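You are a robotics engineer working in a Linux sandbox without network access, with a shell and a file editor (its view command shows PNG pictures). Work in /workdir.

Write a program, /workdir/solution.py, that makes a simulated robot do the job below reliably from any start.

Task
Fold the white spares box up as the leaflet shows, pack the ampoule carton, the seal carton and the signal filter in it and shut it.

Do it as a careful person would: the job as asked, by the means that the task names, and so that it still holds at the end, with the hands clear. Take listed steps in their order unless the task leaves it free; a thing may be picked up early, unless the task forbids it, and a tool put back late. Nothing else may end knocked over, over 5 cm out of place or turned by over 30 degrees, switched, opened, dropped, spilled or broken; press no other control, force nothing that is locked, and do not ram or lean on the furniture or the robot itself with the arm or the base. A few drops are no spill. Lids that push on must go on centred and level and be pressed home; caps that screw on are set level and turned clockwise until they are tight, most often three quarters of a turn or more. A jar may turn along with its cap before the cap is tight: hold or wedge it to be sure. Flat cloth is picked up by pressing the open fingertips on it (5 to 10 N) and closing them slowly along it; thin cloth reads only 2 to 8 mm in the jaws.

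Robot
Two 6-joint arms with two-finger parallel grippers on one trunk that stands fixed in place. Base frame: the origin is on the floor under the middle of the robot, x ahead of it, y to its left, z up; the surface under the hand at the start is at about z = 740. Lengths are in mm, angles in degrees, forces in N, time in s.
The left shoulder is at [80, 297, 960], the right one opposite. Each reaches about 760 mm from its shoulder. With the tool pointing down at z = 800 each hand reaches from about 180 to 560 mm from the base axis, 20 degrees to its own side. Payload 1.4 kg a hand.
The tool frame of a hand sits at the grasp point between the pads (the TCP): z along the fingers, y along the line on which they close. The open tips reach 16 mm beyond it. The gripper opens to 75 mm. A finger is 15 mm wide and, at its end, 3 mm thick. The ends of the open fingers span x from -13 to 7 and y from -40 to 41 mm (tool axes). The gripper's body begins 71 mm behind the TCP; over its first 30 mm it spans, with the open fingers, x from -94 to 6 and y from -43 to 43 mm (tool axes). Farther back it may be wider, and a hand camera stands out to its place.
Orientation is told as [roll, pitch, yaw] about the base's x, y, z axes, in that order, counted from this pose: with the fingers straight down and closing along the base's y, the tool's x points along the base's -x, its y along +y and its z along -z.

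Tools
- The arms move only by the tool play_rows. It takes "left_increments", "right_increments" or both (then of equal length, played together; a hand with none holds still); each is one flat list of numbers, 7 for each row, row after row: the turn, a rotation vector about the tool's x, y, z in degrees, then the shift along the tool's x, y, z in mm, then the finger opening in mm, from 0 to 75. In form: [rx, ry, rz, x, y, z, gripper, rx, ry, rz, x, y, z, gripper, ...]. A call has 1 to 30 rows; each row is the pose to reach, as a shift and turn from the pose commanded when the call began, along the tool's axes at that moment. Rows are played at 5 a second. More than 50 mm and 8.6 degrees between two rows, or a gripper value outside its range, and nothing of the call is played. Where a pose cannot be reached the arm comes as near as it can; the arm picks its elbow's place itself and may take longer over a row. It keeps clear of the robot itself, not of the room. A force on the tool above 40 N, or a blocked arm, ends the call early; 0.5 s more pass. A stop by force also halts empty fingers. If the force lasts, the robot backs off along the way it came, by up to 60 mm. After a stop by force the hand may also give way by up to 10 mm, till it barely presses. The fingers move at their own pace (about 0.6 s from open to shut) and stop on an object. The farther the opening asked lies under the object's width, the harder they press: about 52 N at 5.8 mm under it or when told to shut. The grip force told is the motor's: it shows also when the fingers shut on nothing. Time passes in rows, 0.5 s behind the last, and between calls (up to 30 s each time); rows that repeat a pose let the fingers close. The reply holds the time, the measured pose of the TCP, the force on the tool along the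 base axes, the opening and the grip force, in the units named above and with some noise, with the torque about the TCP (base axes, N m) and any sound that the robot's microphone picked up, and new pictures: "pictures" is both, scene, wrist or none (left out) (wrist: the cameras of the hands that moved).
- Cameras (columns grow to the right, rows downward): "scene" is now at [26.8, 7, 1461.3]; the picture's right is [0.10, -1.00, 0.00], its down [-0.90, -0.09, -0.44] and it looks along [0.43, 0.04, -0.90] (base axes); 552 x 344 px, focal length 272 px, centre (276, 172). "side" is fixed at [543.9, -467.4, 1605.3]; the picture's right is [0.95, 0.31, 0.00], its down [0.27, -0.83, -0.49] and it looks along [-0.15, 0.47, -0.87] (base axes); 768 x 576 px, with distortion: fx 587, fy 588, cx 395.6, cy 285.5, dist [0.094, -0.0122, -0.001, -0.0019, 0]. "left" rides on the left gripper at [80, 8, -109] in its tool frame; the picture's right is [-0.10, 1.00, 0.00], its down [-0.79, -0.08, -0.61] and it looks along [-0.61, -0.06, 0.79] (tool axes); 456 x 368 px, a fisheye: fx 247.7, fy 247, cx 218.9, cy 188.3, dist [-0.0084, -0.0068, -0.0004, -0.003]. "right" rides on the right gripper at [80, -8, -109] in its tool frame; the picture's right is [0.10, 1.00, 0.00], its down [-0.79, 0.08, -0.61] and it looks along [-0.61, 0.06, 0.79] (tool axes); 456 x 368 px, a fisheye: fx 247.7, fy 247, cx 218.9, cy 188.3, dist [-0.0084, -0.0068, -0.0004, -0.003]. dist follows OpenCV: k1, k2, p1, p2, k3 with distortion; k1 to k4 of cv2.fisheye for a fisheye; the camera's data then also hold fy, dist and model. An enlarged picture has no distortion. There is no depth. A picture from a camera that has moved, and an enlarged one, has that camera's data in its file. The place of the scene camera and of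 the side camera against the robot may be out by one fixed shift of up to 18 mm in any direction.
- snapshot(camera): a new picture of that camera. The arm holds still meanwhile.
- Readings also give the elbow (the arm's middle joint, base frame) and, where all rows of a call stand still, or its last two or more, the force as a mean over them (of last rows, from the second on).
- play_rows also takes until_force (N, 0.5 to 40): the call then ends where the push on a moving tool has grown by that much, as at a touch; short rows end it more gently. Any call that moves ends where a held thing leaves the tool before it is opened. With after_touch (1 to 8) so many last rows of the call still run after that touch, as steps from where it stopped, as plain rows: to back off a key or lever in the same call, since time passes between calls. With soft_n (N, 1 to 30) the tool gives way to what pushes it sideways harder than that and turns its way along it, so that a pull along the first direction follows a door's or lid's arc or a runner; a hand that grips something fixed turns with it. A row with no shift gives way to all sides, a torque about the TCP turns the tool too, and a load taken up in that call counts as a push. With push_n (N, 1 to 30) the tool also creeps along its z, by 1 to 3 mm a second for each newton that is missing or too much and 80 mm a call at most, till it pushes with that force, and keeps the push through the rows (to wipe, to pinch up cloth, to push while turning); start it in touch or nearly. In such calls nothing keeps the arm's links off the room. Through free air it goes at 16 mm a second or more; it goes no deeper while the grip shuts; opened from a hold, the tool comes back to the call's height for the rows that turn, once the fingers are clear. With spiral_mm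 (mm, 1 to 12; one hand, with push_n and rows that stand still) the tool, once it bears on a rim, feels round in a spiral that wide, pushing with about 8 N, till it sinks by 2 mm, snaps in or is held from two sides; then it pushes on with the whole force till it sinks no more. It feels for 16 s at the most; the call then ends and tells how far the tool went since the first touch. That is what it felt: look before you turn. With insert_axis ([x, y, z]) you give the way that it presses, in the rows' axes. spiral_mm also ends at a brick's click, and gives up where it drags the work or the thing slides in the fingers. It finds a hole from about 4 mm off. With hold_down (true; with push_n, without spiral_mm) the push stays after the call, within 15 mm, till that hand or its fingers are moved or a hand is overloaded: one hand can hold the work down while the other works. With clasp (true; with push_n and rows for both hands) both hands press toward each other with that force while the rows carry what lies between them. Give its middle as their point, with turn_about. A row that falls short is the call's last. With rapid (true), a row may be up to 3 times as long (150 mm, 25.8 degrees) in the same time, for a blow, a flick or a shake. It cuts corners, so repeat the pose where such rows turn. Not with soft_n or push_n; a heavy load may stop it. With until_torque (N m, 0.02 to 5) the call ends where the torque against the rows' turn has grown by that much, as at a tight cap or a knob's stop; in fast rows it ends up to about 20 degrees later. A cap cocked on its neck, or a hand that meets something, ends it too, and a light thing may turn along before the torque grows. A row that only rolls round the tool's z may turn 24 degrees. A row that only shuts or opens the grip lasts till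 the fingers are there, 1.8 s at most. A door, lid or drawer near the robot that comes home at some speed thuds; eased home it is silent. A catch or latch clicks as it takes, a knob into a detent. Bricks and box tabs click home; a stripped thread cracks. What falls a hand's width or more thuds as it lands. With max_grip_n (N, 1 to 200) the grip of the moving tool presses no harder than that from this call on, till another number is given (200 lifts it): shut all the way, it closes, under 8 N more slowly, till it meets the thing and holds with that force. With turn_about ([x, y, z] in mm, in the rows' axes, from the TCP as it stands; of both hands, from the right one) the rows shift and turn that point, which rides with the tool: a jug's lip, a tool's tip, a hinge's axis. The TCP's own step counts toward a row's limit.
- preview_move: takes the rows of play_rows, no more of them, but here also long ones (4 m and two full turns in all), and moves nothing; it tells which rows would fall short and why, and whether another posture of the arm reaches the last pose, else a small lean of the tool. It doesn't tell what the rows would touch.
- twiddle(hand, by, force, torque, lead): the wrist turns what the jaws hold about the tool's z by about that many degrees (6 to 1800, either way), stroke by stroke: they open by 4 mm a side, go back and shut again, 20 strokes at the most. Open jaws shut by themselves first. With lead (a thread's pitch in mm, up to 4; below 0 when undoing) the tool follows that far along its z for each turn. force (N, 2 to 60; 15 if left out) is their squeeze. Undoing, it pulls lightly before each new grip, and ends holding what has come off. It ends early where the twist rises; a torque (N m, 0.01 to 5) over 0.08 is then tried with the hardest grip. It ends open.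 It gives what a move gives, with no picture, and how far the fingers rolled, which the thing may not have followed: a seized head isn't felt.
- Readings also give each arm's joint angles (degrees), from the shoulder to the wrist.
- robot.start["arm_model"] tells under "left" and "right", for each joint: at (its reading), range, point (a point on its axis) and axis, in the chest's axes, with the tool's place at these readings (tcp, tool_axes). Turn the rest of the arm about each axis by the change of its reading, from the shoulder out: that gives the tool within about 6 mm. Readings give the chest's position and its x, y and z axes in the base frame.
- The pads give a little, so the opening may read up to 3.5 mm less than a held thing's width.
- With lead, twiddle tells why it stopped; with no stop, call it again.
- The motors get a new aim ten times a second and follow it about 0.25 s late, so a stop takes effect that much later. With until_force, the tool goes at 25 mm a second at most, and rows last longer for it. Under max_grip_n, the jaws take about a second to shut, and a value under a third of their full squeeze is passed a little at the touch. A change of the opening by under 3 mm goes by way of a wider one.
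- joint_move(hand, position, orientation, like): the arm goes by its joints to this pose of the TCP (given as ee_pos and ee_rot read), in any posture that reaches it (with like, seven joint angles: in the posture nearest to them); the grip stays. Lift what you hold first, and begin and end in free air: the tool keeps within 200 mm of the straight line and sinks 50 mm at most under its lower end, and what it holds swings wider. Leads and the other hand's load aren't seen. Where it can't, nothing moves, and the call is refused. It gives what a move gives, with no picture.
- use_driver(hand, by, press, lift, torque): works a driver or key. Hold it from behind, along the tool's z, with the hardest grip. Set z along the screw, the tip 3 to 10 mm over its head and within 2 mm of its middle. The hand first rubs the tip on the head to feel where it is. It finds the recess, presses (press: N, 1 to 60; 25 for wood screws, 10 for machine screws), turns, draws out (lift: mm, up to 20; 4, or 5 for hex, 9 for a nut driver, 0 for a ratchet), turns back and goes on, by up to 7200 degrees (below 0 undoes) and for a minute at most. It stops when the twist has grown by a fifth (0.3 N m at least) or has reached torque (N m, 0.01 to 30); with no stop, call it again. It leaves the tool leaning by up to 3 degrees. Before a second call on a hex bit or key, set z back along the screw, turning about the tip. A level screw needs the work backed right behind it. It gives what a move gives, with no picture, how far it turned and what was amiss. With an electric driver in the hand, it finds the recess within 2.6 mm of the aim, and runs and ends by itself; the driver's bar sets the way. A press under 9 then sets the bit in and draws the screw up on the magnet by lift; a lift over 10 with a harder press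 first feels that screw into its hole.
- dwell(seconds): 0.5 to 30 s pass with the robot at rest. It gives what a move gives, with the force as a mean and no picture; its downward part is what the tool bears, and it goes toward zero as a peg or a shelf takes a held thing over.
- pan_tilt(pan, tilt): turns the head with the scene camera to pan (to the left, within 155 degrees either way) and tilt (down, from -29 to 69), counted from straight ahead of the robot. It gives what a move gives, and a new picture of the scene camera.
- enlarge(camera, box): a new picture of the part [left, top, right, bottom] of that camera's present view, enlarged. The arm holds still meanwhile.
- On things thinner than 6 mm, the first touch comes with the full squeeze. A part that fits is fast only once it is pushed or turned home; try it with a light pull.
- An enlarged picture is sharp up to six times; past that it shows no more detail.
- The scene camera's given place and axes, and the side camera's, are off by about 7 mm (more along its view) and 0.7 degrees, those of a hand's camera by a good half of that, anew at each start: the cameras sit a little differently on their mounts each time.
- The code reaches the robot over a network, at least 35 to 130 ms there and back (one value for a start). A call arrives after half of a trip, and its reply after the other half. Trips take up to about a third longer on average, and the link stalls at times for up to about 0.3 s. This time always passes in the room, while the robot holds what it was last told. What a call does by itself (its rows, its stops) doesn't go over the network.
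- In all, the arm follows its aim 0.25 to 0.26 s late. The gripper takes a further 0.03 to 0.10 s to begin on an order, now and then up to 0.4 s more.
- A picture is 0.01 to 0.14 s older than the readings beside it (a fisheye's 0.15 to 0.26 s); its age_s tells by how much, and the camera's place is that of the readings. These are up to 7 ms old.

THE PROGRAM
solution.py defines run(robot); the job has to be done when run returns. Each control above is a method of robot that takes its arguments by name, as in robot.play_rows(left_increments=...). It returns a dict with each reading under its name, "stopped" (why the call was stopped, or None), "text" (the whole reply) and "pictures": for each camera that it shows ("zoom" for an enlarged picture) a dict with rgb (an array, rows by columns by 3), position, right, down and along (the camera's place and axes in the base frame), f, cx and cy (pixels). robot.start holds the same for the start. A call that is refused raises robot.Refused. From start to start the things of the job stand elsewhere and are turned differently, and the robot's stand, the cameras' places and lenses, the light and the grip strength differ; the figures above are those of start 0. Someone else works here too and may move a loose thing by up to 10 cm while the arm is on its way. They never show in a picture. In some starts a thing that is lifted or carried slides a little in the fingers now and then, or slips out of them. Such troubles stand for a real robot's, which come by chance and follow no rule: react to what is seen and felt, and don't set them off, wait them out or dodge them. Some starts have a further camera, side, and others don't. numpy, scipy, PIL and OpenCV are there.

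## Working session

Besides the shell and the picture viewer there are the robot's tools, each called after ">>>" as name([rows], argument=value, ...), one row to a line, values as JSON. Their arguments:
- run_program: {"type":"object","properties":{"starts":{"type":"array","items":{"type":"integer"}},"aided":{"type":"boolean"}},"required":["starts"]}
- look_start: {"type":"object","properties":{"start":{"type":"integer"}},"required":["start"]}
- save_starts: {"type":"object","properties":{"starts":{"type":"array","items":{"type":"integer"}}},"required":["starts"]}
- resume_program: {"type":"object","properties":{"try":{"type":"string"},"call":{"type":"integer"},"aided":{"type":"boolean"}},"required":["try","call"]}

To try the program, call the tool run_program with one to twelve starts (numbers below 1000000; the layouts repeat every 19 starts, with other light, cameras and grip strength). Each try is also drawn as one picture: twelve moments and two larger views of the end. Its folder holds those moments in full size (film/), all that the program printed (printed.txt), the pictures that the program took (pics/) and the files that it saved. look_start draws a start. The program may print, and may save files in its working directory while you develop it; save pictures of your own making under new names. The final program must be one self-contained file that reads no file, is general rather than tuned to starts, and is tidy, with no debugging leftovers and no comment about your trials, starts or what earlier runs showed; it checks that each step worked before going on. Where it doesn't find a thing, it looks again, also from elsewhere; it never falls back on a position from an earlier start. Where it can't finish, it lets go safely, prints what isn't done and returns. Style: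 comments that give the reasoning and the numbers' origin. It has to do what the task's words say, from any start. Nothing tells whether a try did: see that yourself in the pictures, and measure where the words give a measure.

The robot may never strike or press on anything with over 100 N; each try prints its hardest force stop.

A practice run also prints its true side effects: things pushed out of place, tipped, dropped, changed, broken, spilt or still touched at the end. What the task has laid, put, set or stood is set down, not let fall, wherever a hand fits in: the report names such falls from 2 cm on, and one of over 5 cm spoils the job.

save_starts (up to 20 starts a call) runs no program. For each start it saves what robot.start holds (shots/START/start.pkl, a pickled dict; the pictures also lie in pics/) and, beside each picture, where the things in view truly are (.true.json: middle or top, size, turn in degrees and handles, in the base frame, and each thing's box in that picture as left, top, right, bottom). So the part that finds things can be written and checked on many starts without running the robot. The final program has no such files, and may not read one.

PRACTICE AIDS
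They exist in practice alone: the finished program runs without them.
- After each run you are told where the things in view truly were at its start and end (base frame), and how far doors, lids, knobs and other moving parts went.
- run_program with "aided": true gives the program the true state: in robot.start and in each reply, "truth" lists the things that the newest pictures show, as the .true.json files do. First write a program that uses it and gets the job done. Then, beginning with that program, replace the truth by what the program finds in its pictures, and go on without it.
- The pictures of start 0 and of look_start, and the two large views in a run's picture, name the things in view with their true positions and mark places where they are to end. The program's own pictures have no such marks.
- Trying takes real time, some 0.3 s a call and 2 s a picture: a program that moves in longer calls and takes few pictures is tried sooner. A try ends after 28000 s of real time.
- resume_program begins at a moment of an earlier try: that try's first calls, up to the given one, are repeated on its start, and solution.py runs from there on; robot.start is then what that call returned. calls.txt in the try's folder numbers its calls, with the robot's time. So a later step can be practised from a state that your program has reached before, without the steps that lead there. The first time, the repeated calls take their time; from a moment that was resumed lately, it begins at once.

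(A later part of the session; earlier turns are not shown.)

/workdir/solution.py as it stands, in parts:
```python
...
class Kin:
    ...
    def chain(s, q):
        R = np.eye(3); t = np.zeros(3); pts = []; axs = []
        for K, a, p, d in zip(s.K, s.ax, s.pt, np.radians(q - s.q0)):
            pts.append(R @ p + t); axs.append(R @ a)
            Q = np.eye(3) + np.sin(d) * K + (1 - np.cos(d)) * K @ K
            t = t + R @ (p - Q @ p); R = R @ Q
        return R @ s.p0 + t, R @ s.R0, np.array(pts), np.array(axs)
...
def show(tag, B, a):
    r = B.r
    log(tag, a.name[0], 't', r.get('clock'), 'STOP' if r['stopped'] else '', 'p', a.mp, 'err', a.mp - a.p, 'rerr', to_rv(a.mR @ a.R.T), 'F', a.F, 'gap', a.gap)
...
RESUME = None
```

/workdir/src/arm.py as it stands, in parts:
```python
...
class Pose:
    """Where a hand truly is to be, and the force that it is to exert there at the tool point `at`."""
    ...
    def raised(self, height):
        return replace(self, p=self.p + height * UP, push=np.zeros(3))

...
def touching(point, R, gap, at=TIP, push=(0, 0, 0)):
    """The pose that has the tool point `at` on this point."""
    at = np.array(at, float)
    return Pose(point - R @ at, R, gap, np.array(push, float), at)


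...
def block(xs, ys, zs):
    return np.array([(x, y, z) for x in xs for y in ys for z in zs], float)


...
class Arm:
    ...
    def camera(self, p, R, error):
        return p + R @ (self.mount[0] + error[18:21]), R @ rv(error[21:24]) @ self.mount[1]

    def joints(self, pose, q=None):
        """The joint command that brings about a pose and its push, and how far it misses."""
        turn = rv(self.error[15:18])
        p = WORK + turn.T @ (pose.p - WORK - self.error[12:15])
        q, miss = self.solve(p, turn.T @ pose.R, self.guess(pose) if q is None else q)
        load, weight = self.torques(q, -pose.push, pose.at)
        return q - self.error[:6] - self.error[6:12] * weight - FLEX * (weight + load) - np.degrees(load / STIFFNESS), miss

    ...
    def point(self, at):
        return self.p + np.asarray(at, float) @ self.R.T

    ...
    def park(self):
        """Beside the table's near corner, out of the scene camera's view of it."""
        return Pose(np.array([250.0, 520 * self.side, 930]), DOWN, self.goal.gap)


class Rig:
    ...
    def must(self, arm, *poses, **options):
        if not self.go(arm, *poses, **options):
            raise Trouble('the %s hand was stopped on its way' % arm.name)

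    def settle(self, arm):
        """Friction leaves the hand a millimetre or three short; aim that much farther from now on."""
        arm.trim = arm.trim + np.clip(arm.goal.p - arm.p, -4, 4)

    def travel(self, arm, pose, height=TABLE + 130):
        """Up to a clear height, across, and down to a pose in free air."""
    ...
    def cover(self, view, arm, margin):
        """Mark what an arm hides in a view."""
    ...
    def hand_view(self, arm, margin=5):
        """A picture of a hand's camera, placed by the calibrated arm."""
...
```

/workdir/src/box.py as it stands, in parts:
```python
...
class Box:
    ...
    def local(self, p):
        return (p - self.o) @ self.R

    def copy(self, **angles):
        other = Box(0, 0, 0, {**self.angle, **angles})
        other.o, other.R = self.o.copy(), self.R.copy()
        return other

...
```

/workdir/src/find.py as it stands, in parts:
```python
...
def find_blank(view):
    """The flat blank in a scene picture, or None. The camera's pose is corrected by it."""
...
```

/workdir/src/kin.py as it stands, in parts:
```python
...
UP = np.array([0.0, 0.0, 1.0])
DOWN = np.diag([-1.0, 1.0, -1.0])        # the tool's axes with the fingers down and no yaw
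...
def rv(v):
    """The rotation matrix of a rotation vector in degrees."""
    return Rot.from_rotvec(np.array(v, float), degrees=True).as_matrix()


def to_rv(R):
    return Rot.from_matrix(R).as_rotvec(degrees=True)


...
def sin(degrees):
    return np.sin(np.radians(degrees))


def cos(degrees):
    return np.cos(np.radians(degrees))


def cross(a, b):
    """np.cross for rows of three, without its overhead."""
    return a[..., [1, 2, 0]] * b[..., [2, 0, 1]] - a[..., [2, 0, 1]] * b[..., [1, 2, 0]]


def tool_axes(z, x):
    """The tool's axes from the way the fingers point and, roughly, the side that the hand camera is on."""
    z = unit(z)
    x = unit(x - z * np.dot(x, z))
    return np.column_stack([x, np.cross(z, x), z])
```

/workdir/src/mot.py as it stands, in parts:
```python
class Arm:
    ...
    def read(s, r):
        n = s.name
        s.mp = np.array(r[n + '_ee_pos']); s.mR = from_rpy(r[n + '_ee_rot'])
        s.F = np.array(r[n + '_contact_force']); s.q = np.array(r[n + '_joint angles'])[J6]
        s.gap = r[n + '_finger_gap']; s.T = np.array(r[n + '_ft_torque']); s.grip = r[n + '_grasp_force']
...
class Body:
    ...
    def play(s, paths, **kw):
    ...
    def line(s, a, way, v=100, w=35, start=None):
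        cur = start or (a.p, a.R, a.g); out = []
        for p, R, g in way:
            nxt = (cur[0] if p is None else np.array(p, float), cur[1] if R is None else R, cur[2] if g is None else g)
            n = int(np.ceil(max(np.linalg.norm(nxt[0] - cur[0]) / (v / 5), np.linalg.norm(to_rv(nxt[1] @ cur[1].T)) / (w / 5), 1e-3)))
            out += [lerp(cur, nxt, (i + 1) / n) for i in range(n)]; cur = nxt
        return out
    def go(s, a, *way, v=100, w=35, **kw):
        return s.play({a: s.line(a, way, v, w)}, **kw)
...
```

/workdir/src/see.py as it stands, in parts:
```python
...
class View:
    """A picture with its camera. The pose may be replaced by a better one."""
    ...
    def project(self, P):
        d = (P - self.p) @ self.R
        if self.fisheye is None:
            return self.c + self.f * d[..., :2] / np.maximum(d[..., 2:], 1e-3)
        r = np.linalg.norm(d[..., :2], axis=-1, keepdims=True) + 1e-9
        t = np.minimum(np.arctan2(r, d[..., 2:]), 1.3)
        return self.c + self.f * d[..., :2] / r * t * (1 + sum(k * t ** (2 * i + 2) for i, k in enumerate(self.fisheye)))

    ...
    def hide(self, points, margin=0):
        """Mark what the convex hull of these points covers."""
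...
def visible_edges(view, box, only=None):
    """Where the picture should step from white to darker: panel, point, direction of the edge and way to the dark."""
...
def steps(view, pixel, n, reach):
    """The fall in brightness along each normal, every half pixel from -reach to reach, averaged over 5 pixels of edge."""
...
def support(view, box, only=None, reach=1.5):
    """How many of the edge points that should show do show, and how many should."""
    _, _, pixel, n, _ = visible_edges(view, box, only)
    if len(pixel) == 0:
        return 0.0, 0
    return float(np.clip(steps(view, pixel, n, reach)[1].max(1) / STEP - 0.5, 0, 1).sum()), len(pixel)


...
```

View /workdir/pics/a.png

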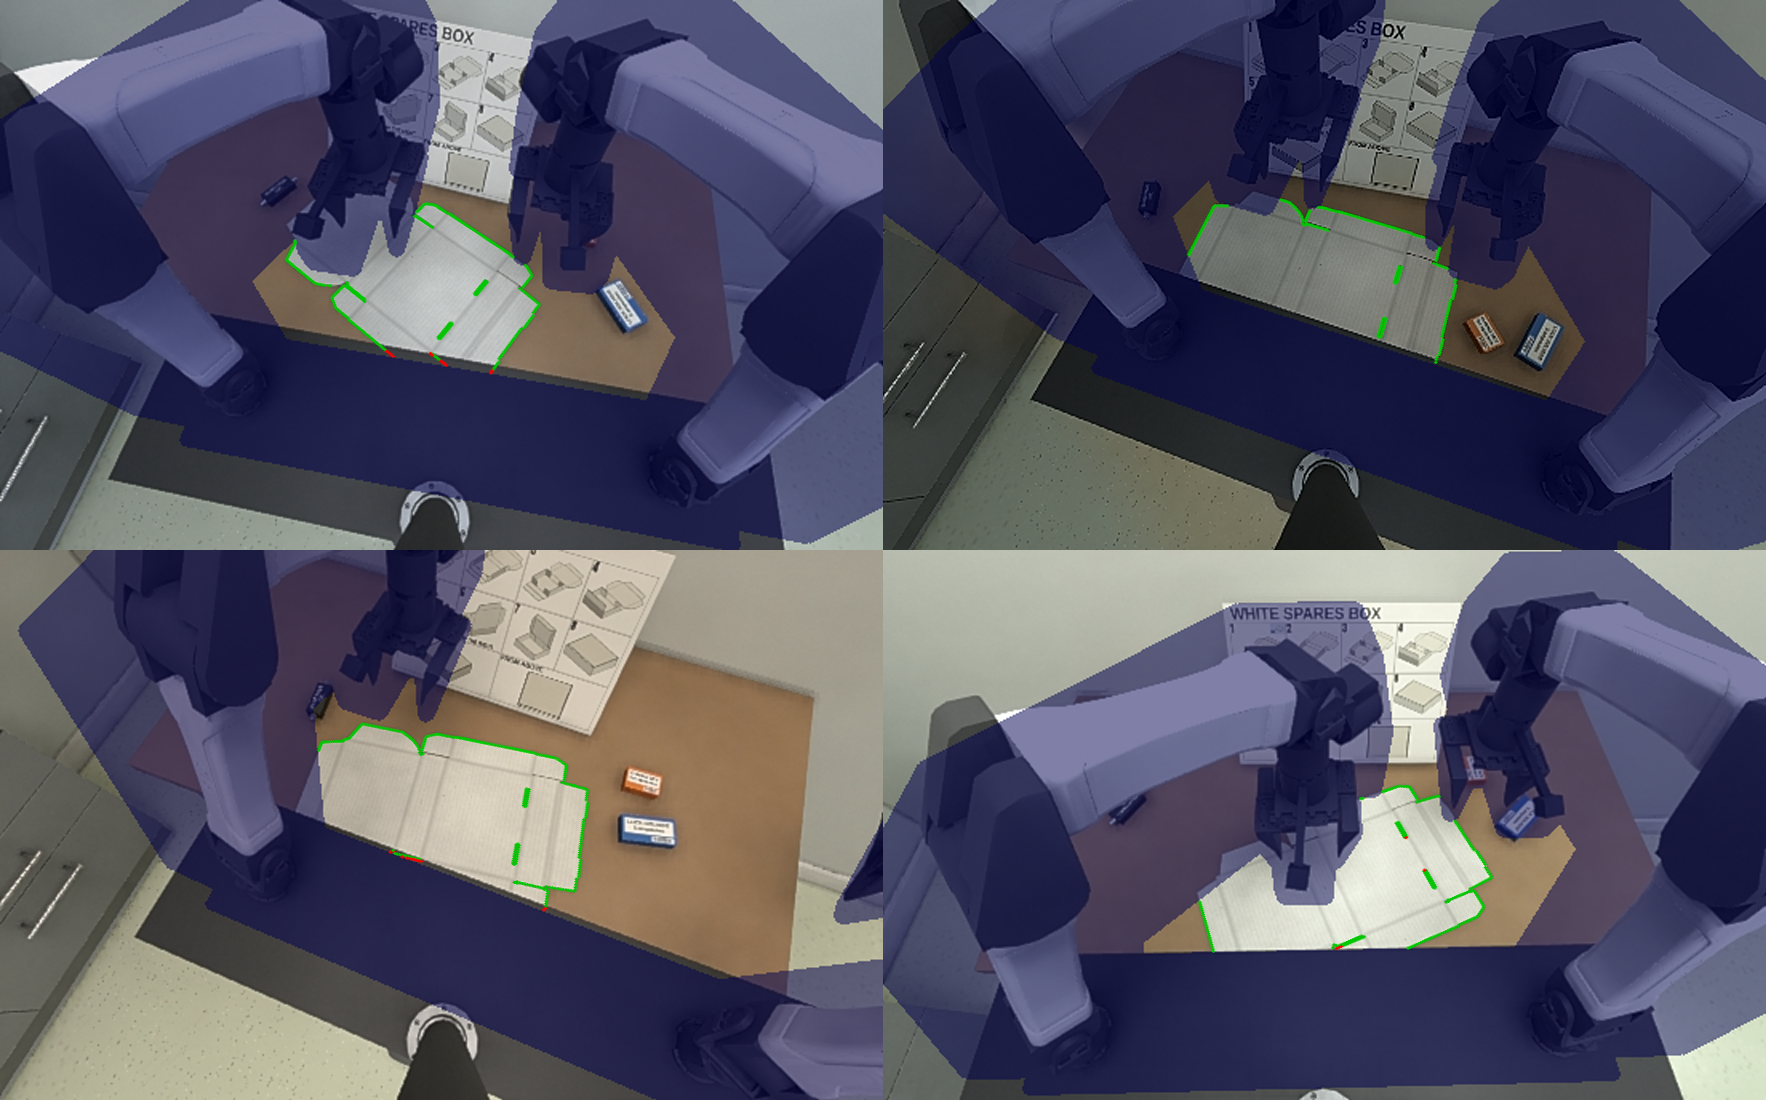

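```bash
cd /workdir; cat > src/job.py <<'E'


# ---------------------------------------------------------------- seeing where things are
PLATFORM = block((-200, 165), (-400, 400), (840,))      # the top of the robot's own platform, from where its guard stops a hand
# Wrist roll (toward the other arm), lean to the side, lean ahead, height: wide turns make each joint's zero show.
SURVEY_POSES = [(0, 0, 0, 170), (-35, -22, 12, 110), (-70, 15, -15, 90), (-105, -20, 0, 130), (-135, 18, 15, 80),
                (-90, 25, 18, 60), (-60, -28, -12, 60), (-20, 26, -10, 110), (20, -25, 0, 70), (55, 20, 14, 90),
                (70, -15, -15, 120), (10, 0, 18, 50)]


class Sight:
    """What the robot knows of the box and what is around it, and how it looks."""

    def __init__(self, robot):
        self.rig = Rig(robot)
        self.box = None

    def scene_view(self):
        view = View(self.rig.call('snapshot', camera='scene')['pictures']['scene'])
        view.hide(PLATFORM, 4)
        for arm in self.rig.arms:
            self.rig.cover(view, arm, 3)
        return view

    def survey(self):
        for arm in self.rig.arms:
            self.rig.travel(arm, arm.park())
        self.rig.call('pan_tilt', pan=0, tilt=62)
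        view = self.scene_view()
        self.box = find_blank(view)

    def room(self, arm, pose):
        """By how much (mm) a pose is within the arm's reach and clear of the platform and the leaflet."""
        q, miss = arm.joints(pose)
        slack = np.minimum(q - arm.limits[:, 0], arm.limits[:, 1] - q)
        p, R = arm.chain(q)[:2]
        points = p + np.r_[BODY, LENS] @ R.T
        platform = np.maximum(points[:, 0] - PLATFORM[-1, 0], points[:, 2] - PLATFORM[-1, 2]).min()
        # A degree of a joint is worth about 3 mm at the hand; a nearly straight elbow no longer lengthens the arm.
        return min(-miss if miss > 0.5 else 3 * min(slack.min(), slack[2] - 15), platform)

    def calibrate(self, arm):
        """Learn an arm's errors from pictures of the flat blank."""
        sightings = []
        outline = self.box.o + EDGE_POINT[EDGE_BEYOND < 0][::3] @ self.box.R.T
        for k, (roll, aside, ahead, height) in enumerate(SURVEY_POSES):
            R = rv([arm.side * aside, ahead, 0]) @ rv([0, 0, arm.side * roll]) @ DOWN
            choices = [Pose(np.array([x, arm.side * y, TABLE + height]), R, 0) for x in (270, 310, 350, 390) for y in range(-120, 301, 60)]

            def in_view(pose):
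                p, axes = arm.camera(pose.p, pose.R, arm.error)
                d = (outline - p) @ axes
                return np.sum((abs(d[:, 0]) < 0.9 * d[:, 2]) & (abs(d[:, 1] + 0.15 * d[:, 2]) < 0.6 * d[:, 2]))

            pose = next((pose for pose in sorted(choices, key=in_view, reverse=True) if self.room(arm, pose) > 15), None)
            if pose is None:
                continue
            self.rig.travel(arm, pose, height=TABLE + 60)
            view = self.rig.hand_view(arm, margin=10)
            aim(view, self.box, 6 if len(sightings) > 3 else 13)
            information, _ = fit(view, self.box, camera=(25, 4), reaches=(20, 14, 10, 6, 4, 3, 2, 2))
            shown, due = support(view, self.box, reach=0.5)
            p1, R1 = arm.camera(arm.p, arm.R, arm.error); log('cal', arm.name, pose.p, int(shown), due, view.p - p1, to_rv(view.R @ R1.T))  # DEV
            if due > 80 and shown > 0.85 * due:
                sightings.append((arm.q, arm.weight, view.p, view.R, information))
                misses = arm.calibrate(sightings)
        log('misses', misses, '\n', arm.error)  # DEV
        self.rig.travel(arm, arm.park())

    def look(self, arm, loose=(), place=(4, 1.5)):
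        """Bring the box's place and its creases up to date from a hand's camera. `loose` creases may be anywhere."""
        view = self.rig.hand_view(arm)
        box = Box(*self.box.o[:2], self.box.yaw, self.box.angle)
        for name, low, high in loose:
            angles = np.arange(low, high + 1, 1.5)
            scores = [support(view, box.copy(**{name: angle}), name, 3) for angle in angles]
            box.angle[name] = angles[np.argmax([shown - 0.5 * due for shown, due in scores])]
        folds = {name: 2 for name in NAMES[1:] if abs(box.angle[name]) > 3} | {name: 6 for name, _, _ in loose}
        # What error the arm has left is put on the box, so that it cancels when this hand reaches for it.
        _, error = fit(view, box, place=place, tilt=(0.8, 0.2), folds=folds, reaches=(10, 7, 5, 3, 2, 2))
        self.box = box
        seen(self, view, error)  # DEV
        return error
E
cat > src/fold.py <<'E'


# ---------------------------------------------------------------- folding a panel that lies on the table
def panel_length(name):
    _, at, way, outline = PANELS[name]
    return max(np.dot(np.subtract(corner, at), way) for corner in outline)


class Astride:
    """Poses of a hand that stands astride a crease: one fingertip on the parent panel, the other beyond the panel."""

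    def __init__(self, box, name, along, turned):
        _, at, way, _ = PANELS[name]
        self.inward = -box.R @ [*way, 0]
        self.normal = box.R[:, 2]
        self.axis = np.cross(self.normal, self.inward)
        self.crease = box(*at, 0) + along * self.axis
        self.upright = tool_axes(-self.normal, turned * self.axis)
        self.inner = np.sign(self.upright[:, 1] @ self.inward)

    def pose(self, place, height, lean, gap, press=0, shove=0, share=0, outer=False):
        """The inner fingertip's back (or the outer one's pad) at this distance inside the crease and this height.

        The hand leans inward, presses down and shoves inward; `share` of that goes through the outer fingertip.
        """
        at = [0, self.inner * (-gap / 2 if outer else gap / 2 + 3), 16]
        pose = touching(self.crease + place * self.inward + height * self.normal, rv(lean * self.axis) @ self.upright, gap, at,
                        shove * self.inward - press * UP)
        return pose.but(at=np.array([0, self.inner * (gap / 2 + 1.5) * (1 - 2 * share), 16]))

    def measured(self, arm, outer=False):
        d = arm.point([0, self.inner * (-arm.gap / 2 if outer else arm.gap / 2 + 3), 16]) - self.crease
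        return d @ self.inward, d @ self.normal, np.degrees(np.arcsin(-arm.R[:, 2] @ self.inward))


def squeeze_gap(place, lean, angle):
    """The gap at which the outer fingertip holds a panel at this angle, the inner one standing at `place`."""
    return ((place - 3 * cos(lean)) * sin(angle) + 3 * sin(lean) * cos(angle) + 1.5 * cos(angle) + 1.5) / sin(angle - lean)


class Folder(Sight):
    def start_fold(self, arm, name, along, turned):
        """Lift a flat panel's edge by pinching it against the parent panel and leaning over."""
        rig, length = self.rig, panel_length(name)
        gap = length + 13
        astride = Astride(self.box, name, along, turned)
        rig.travel(arm, astride.pose(-length - 6, 50, -6, gap, outer=True))
        self.look(arm)
        astride = Astride(self.box, name, along, turned)
        rig.must(arm, astride.pose(-length - 6, 8, -6, gap, outer=True), speed=80)
        rig.settle(arm)
        rig.must(arm, astride.pose(-length - 6, 0, -6, gap, outer=True), astride.pose(-length - 6, 0, -6, gap, 4, 0, 1, True),
                 astride.pose(-length + 1, 0, -6, gap, 3, 2, 1, True), speed=30)
        arm.trim = np.zeros(3)
        edge = astride.measured(arm, outer=True)[0]
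        state(self, 'edge %.1f' % edge, arm, astride, name)  # DEV
        level = -np.degrees(CARD / gap)
        rig.must(arm, astride.pose(edge, 0, level, gap, 26, 2, 0.45, True))
        state(self, 'down', arm, astride, name)  # DEV
        place, gap = astride.measured(arm)[0] - 1.6, gap - 3.2
        rig.must(arm, astride.pose(place, CARD, level, gap, 26, 4, 0.4))
        place = astride.measured(arm)[0]
        rig.must(arm, astride.pose(place, CARD, level + 1, gap, 26, 5, 0.1))
        state(self, 'tip', arm, astride, name)  # DEV
        for lean in (5, 11, 17, 25, 33):
            place += 0.3 * (astride.measured(arm)[0] - place)
            going = rig.go(arm, astride.pose(place, CARD, lean, arm.gap, 26, 7).but(gap=0), spin=5, max_grip_n=14)
            state(self, ' roll', arm, astride, name)  # DEV
            if arm.gap < length - 12 or not going:
                break
        self.let_go(arm, astride)

    def let_go(self, arm, astride):
        """Open by steps with the inner fingertip still down, so that the spring of the card cannot throw the blank."""
        place, _, lean = astride.measured(arm)
        self.rig.play({arm: [astride.pose(place, CARD, lean, min(75, arm.gap + more), press)
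                             for more, press in ((8, 16), (20, 14), (35, 12), (75, 8))]
                       + self.rig.line(astride.pose(place, CARD, lean, 75, 8), astride.pose(place, CARD, 8, 75, 8),
                                       astride.pose(place, 12, 4, 75))}, max_grip_n=200)

    def fold_on(self, arm, name, along, turned, angle):
        """Fold a panel that is already raised farther, to this angle if it goes."""
        rig, length, now = self.rig, panel_length(name), self.box.angle[name]
        astride = Astride(self.box, name, along, turned)
        place = min(length + 5, 75 - length * cos(now) - 1.5 * sin(now))      # leaves the outer pad 3 mm from the edge
        rig.must(arm, astride.pose(place, 12, 2, 75), astride.pose(place, 7, 2, 75), speed=60)
        rig.settle(arm)
        rig.must(arm, astride.pose(place, CARD, 2, 75), astride.pose(place, CARD, 2, 75, 24), speed=40)
        arm.trim = np.zeros(3)
        place = astride.measured(arm)[0]
        state(self, 'again %.1f' % now, arm, astride, name)  # DEV
        if now < 48:
            end = squeeze_gap(place, 35, 120)
            for lean in (3, 11, 19, 27, 35):
                place += 0.3 * (astride.measured(arm)[0] - place)
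                going = rig.go(arm, astride.pose(place, CARD, lean, arm.gap, 25, 5).but(gap=end + 10), spin=8, max_grip_n=G2)
                state(self, ' roll', arm, astride, name)  # DEV
                if not going:
                    break
        else:
            rows = []
            for fold in np.r_[np.arange(now + 12, angle - 4, 10), angle]:
                lean = np.clip((fold - 55) * 0.6, 2, 36)
                gap = squeeze_gap(place, lean, fold) if fold > 90 + lean else length * cos(fold - lean) + (place - 3) * cos(lean) + 1.5
                if gap < (rows[-1].gap if rows else 75) - 3:
                    rows.append(astride.pose(place, CARD, lean, gap, 26, 7 * min(1, (fold - now) / 50), 0.3 * max(0, fold - 90) / 70))
            rig.play({arm: rows + rows[-1:] * 5}, max_grip_n=35)
            state(self, ' fold %.0f gap %.1f' % (angle, rows[-1].gap), arm, astride, name)  # DEV
        self.let_go(arm, astride)

    def crease(self, arm, name, along, turned, rest):
        """Fold a flat panel over so far that it springs back to rest at this angle."""
        over = 13 + rest / 0.6
        for _ in range(9):
            now = self.box.angle[name]
            if now > rest - 3:
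                break
            if now < 9:
                self.start_fold(arm, name, along, turned)
            else:
                self.fold_on(arm, name, along, turned, over)
            self.look(arm, [(name, now - 2, 110)])
            if now >= 48:
                over = min(175, over + (rest - self.box.angle[name]) / 0.6)
        self.rig.go(arm, arm.goal.raised(70))
G2 = 8
E
cat > src/dev.py <<'E'


# ---------------------------------------------------------------- DEV
import pickle, base64
np.set_printoptions(precision=1, suppress=True, linewidth=220)
def log(*a):
    with open('log.txt', 'a') as f: print(*a, file=f)
LONG = {'side-':'left side','side+':'right side','front ear-':'left front ear','front ear+':'right front ear','back ear-':'left back ear','back ear+':'right back ear','front':'front wall','top':'wall top','inner':'inner wall','back':'back wall','lid':'lid','wing-':'left lid wing','wing+':'right lid wing','flap':'lid flap'}
SHORT = {k: k.replace('front ear','fe').replace('back ear','be').replace('side','s').replace('wing','w').replace('front','fw').replace('inner','iw').replace('back','bw').replace('flap','fl') for k in LONG}
class Count:
    last = {}; clock = 0; truth = {}; pics = 0
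    def __init__(s, robot, n=0): s._r = robot; s.n = n
    def __getattr__(s, k):
        f = getattr(s._r, k)
        if k in ('start', 'Refused'): return f
        def call(**kw):
            s.n += 1; r = f(**kw); Count.clock = r.get('clock', Count.clock)
            Count.truth = {t['name'].replace('white spares box ', ''): t for t in r.get('truth') or []} or Count.truth
            for l in r['text'].split('\n'):
                if l and not l.startswith(('clock', 'left_', 'right_', 'chest', 'head', 'stops so far', 'left joints', 'right joints', 'taken', 'waited')) and 'of its own' not in l: log('    >', k, l[:200])
            return r
        return call
def T(names=None):
    t = Count.truth; b = t.get('white spares box')
    return ' '.join('%s=%.0f' % (SHORT[k], t[v]['now']) for k, v in LONG.items() if v in t and (k in names if names else abs(t[v]['now']) >= 1)) + (' | %d %d %d y%d t%d' % (*b['centre'], b['yaw'], b['tilt']) if b else '')
def state(job, tag, arm, astride, name):
    log(name, tag, 't%.0f' % Count.clock, np.array(astride.measured(arm)), 'N %.0f Fe %.0f' % (arm.force[2], arm.force @ astride.inward), 'g', arm.gap, arm.grip, T([name]))
def hand(job, tag, arm, at=TIP):
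    log(tag, arm.name[0], 't%.0f' % Count.clock, job.box.local(arm.point(at)), 'F', arm.force @ job.box.R, 'g', arm.gap, arm.grip, T())
def draw(view, box, S=2):
    im = view.rgb[..., ::-1].copy(); im[view.hidden > 0] = im[view.hidden > 0] // 2 + np.uint8([40, 0, 0])
    im = cv2.resize(im, None, fx=S, fy=S, interpolation=cv2.INTER_CUBIC)
    _, _, px, n, _ = visible_edges(view, box)
    if len(px):
        ok = steps(view, px, n, 1)[1].max(1) > STEP
        for p, o in zip(px, ok): cv2.circle(im, tuple(np.round(((p + .5) * S - .5) * 16).astype(int).tolist()), 16, (0, 200, 0) if o else (0, 0, 255), -1, cv2.LINE_AA, 4)
    return im
def seen(job, view, error):
    b = job.box; Count.pics += 1
    cv2.imwrite('fit%03d.jpg' % Count.pics, draw(view, b))
    with open('views.pkl', 'ab') as f: pickle.dump((Count.pics, {k: v for k, v in view.__dict__.items() if k != 'level'}, b.__dict__, Count.truth), f)
    log('  look%d' % Count.pics, '%d/%d' % support(view, b, reach=1), b.o - [0, 0, TABLE], 'y%.1f' % b.yaw, ' '.join('%s=%.1f' % (SHORT[k], a) + ('?' if error[k] > 1.5 else '') for k, a in b.angle.items() if abs(a) >= 1), '  TRUE', T())
def zoom(job, P, w=110, cam='scene'):
    c = job.rig.robot.snapshot(camera=cam)['pictures'][cam]; v = View(c); (u, r), w = v.project(np.array(P, float)), 2 * w * c['f'] / np.linalg.norm(P - v.p)
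    job.rig.robot.enlarge(camera=cam, box=[int(u - w), int(r - w * .62), int(u + w), int(r + w * .62)]); job.rig.call('dwell', seconds=.5)
def plain(o):
    if isinstance(o, (list, tuple)): return type(o)(plain(x) for x in o)
    if isinstance(o, dict): return {k: plain(x) for k, x in o.items()}
    if type(o).__name__ in globals() and isinstance(globals()[type(o).__name__], type) and hasattr(o, '__dict__'):
        return {'__c': type(o).__name__, **{k: plain(x) for k, x in o.__dict__.items() if k != 'robot' and not isinstance(x, Count)}}
    return o
def unplain(o):
    if isinstance(o, (list, tuple)): return type(o)(unplain(x) for x in o)
    if isinstance(o, dict):
        d = {k: unplain(x) for k, x in o.items() if k != '__c'}
        if '__c' not in o: return d
        x = object.__new__(globals()[o['__c']]); x.__dict__.update(d); return x
    return o
def mark(job, name):
    with open('mark_%s.pkl' % name, 'wb') as f: pickle.dump(dict(n=job.rig.robot.n, job=plain(job)), f)
    log('MARK', name, job.rig.robot.n, Count.clock)
def staged(robot, cls, stages):
    robot = Count(robot); skip = None
    if RESUME:
        skip, d = RESUME[0], pickle.loads(base64.b64decode(RESUME[1]))
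        robot.n = d['n']; job = unplain(d['job']); job.__class__ = cls; job.rig.robot = robot
    else: job = cls(robot)
    for f in stages:
        if skip and f.__name__ != skip: continue
        if not skip: mark(job, f.__name__)
        skip = None
        f(job)
    mark(job, 'end')
E
sed -i "s#\['src/kin.py','src/mot.py','src/dev.py'\]#['src/%s.py'%n for n in open('src/ORDER').read().split()]#" mk; echo kin box see arm find job fold dev > src/ORDER; rm src/mot.py
cat > exp.py <<'E'
def carry(J,a,u,v,yaw0,x,y,yaw):
    F=J.box; G=Box(x,y,yaw,F.angle); R=rv([0,0,yaw0])@DOWN; rig=J.rig
    rig.travel(a,Pose(F(u,v,85),F.R@R,45)); rig.go(a,Pose(F(u,v,38),F.R@R,45),Pose(F(u,v,38),F.R@R,0))
    rig.go(a,Pose(G(u,v,40),G.R@R,0),Pose(G(u,v,38),G.R@R,0),speed=80); rig.go(a,a.goal.but(gap=45)); rig.go(a,a.goal.raised(70)); J.box=G; J.look(a,place=(8,4))
def s_cal(J):
    J.survey(); log(J.box.o,J.box.yaw,T())
    for a in J.rig.arms: J.calibrate(a)
def s_near(J): J.crease(J.rig.arms[1],'side-',0,-1,86)
def s_far(J):
    R=J.rig.arms[1]
    carry(J,R,-101.5,0,90,345,-70,0)
    J.crease(R,'side+',50,1,86)
def run(robot): staged(robot,Folder,[s_cal,s_near,s_far])
E
./mk; python3 -c "
exec(open('solution.py').read())
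import pickle
class R: start=pickle.load(open('shots/16/start.pkl','rb'))
J=Folder(R); J.box=Box(379,-60,-2); a=J.rig.arms[1]
for n,al,t in(('side-',0,-1),('side+',50,1)):
  if n=='side+': J.box=Box(345,-70,0)
  A=Astride(J.box,n,al,t); print(A.crease,A.upright[:,0],J.room(a,A.pose(-54,0,-6,61,26,2,.5,True)),J.room(a,A.pose(50,3,36,30,26,7)),J.room(a,A.pose(13,3,33,50,26,7)))
print(squeeze_gap(53,36,156),squeeze_gap(30,35,120),squeeze_gap(53,36,130))
"
```

```text
[277.6 -56.5 740. ] [-0. -1.  0.] 4.728446262946079 90.10521859106515 121.90397628489501
[ 446.5 -120.   740. ] [ 0. -1.  0.] -637.6174472185116 -314.03652800683113 75.46827361456732
22.04167175903253 23.83286928221672 38.23662441530622
```

```bash
cd /workdir; ls; cat src/ORDER; wc -l src/*; cat mk
```

```text
exp.py
exp_ear.py
exp_pinch.py
geo.py
lg
lg2
lib.py
mk
mont.py
old
pics
rect.py
runs
sheet.py
shots
solution.py
src
start0
summ.py
t.py
t2.py
t3.py
kin box see arm find job fold dev
    1 src/ORDER
  266 src/arm.py
  114 src/box.py
   73 src/dev.py
   47 src/find.py
  126 src/fold.py
   83 src/job.py
   48 src/kin.py
  199 src/see.py
  957 total
#!/usr/bin/env python3
# usage: mk [file...] [RUNNUMBER:mark[:stage]]
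import sys,glob,base64,pickle,os
os.chdir('/workdir')
fs=[a for a in sys.argv[1:] if ':' not in a] or ['exp.py']; res='RESUME = None\n'
for a in sys.argv[1:]:
    if ':' in a:
        n,m,*stg=a.split(':'); d=glob.glob('runs/%03d_*'%int(n))[0]; b=open(d+'/mark_%s.pkl'%m,'rb').read()
        res='RESUME = (%r, %r)\n'%(stg[0] if stg else m,base64.b64encode(b).decode()); print('try',d,'call',pickle.loads(b)['n'])
src=''.join(open(f).read() for f in ['src/%s.py'%n for n in open('src/ORDER').read().split()]+fs)+res
compile(src,'solution.py','exec'); open('solution.py','w').write(src)
```

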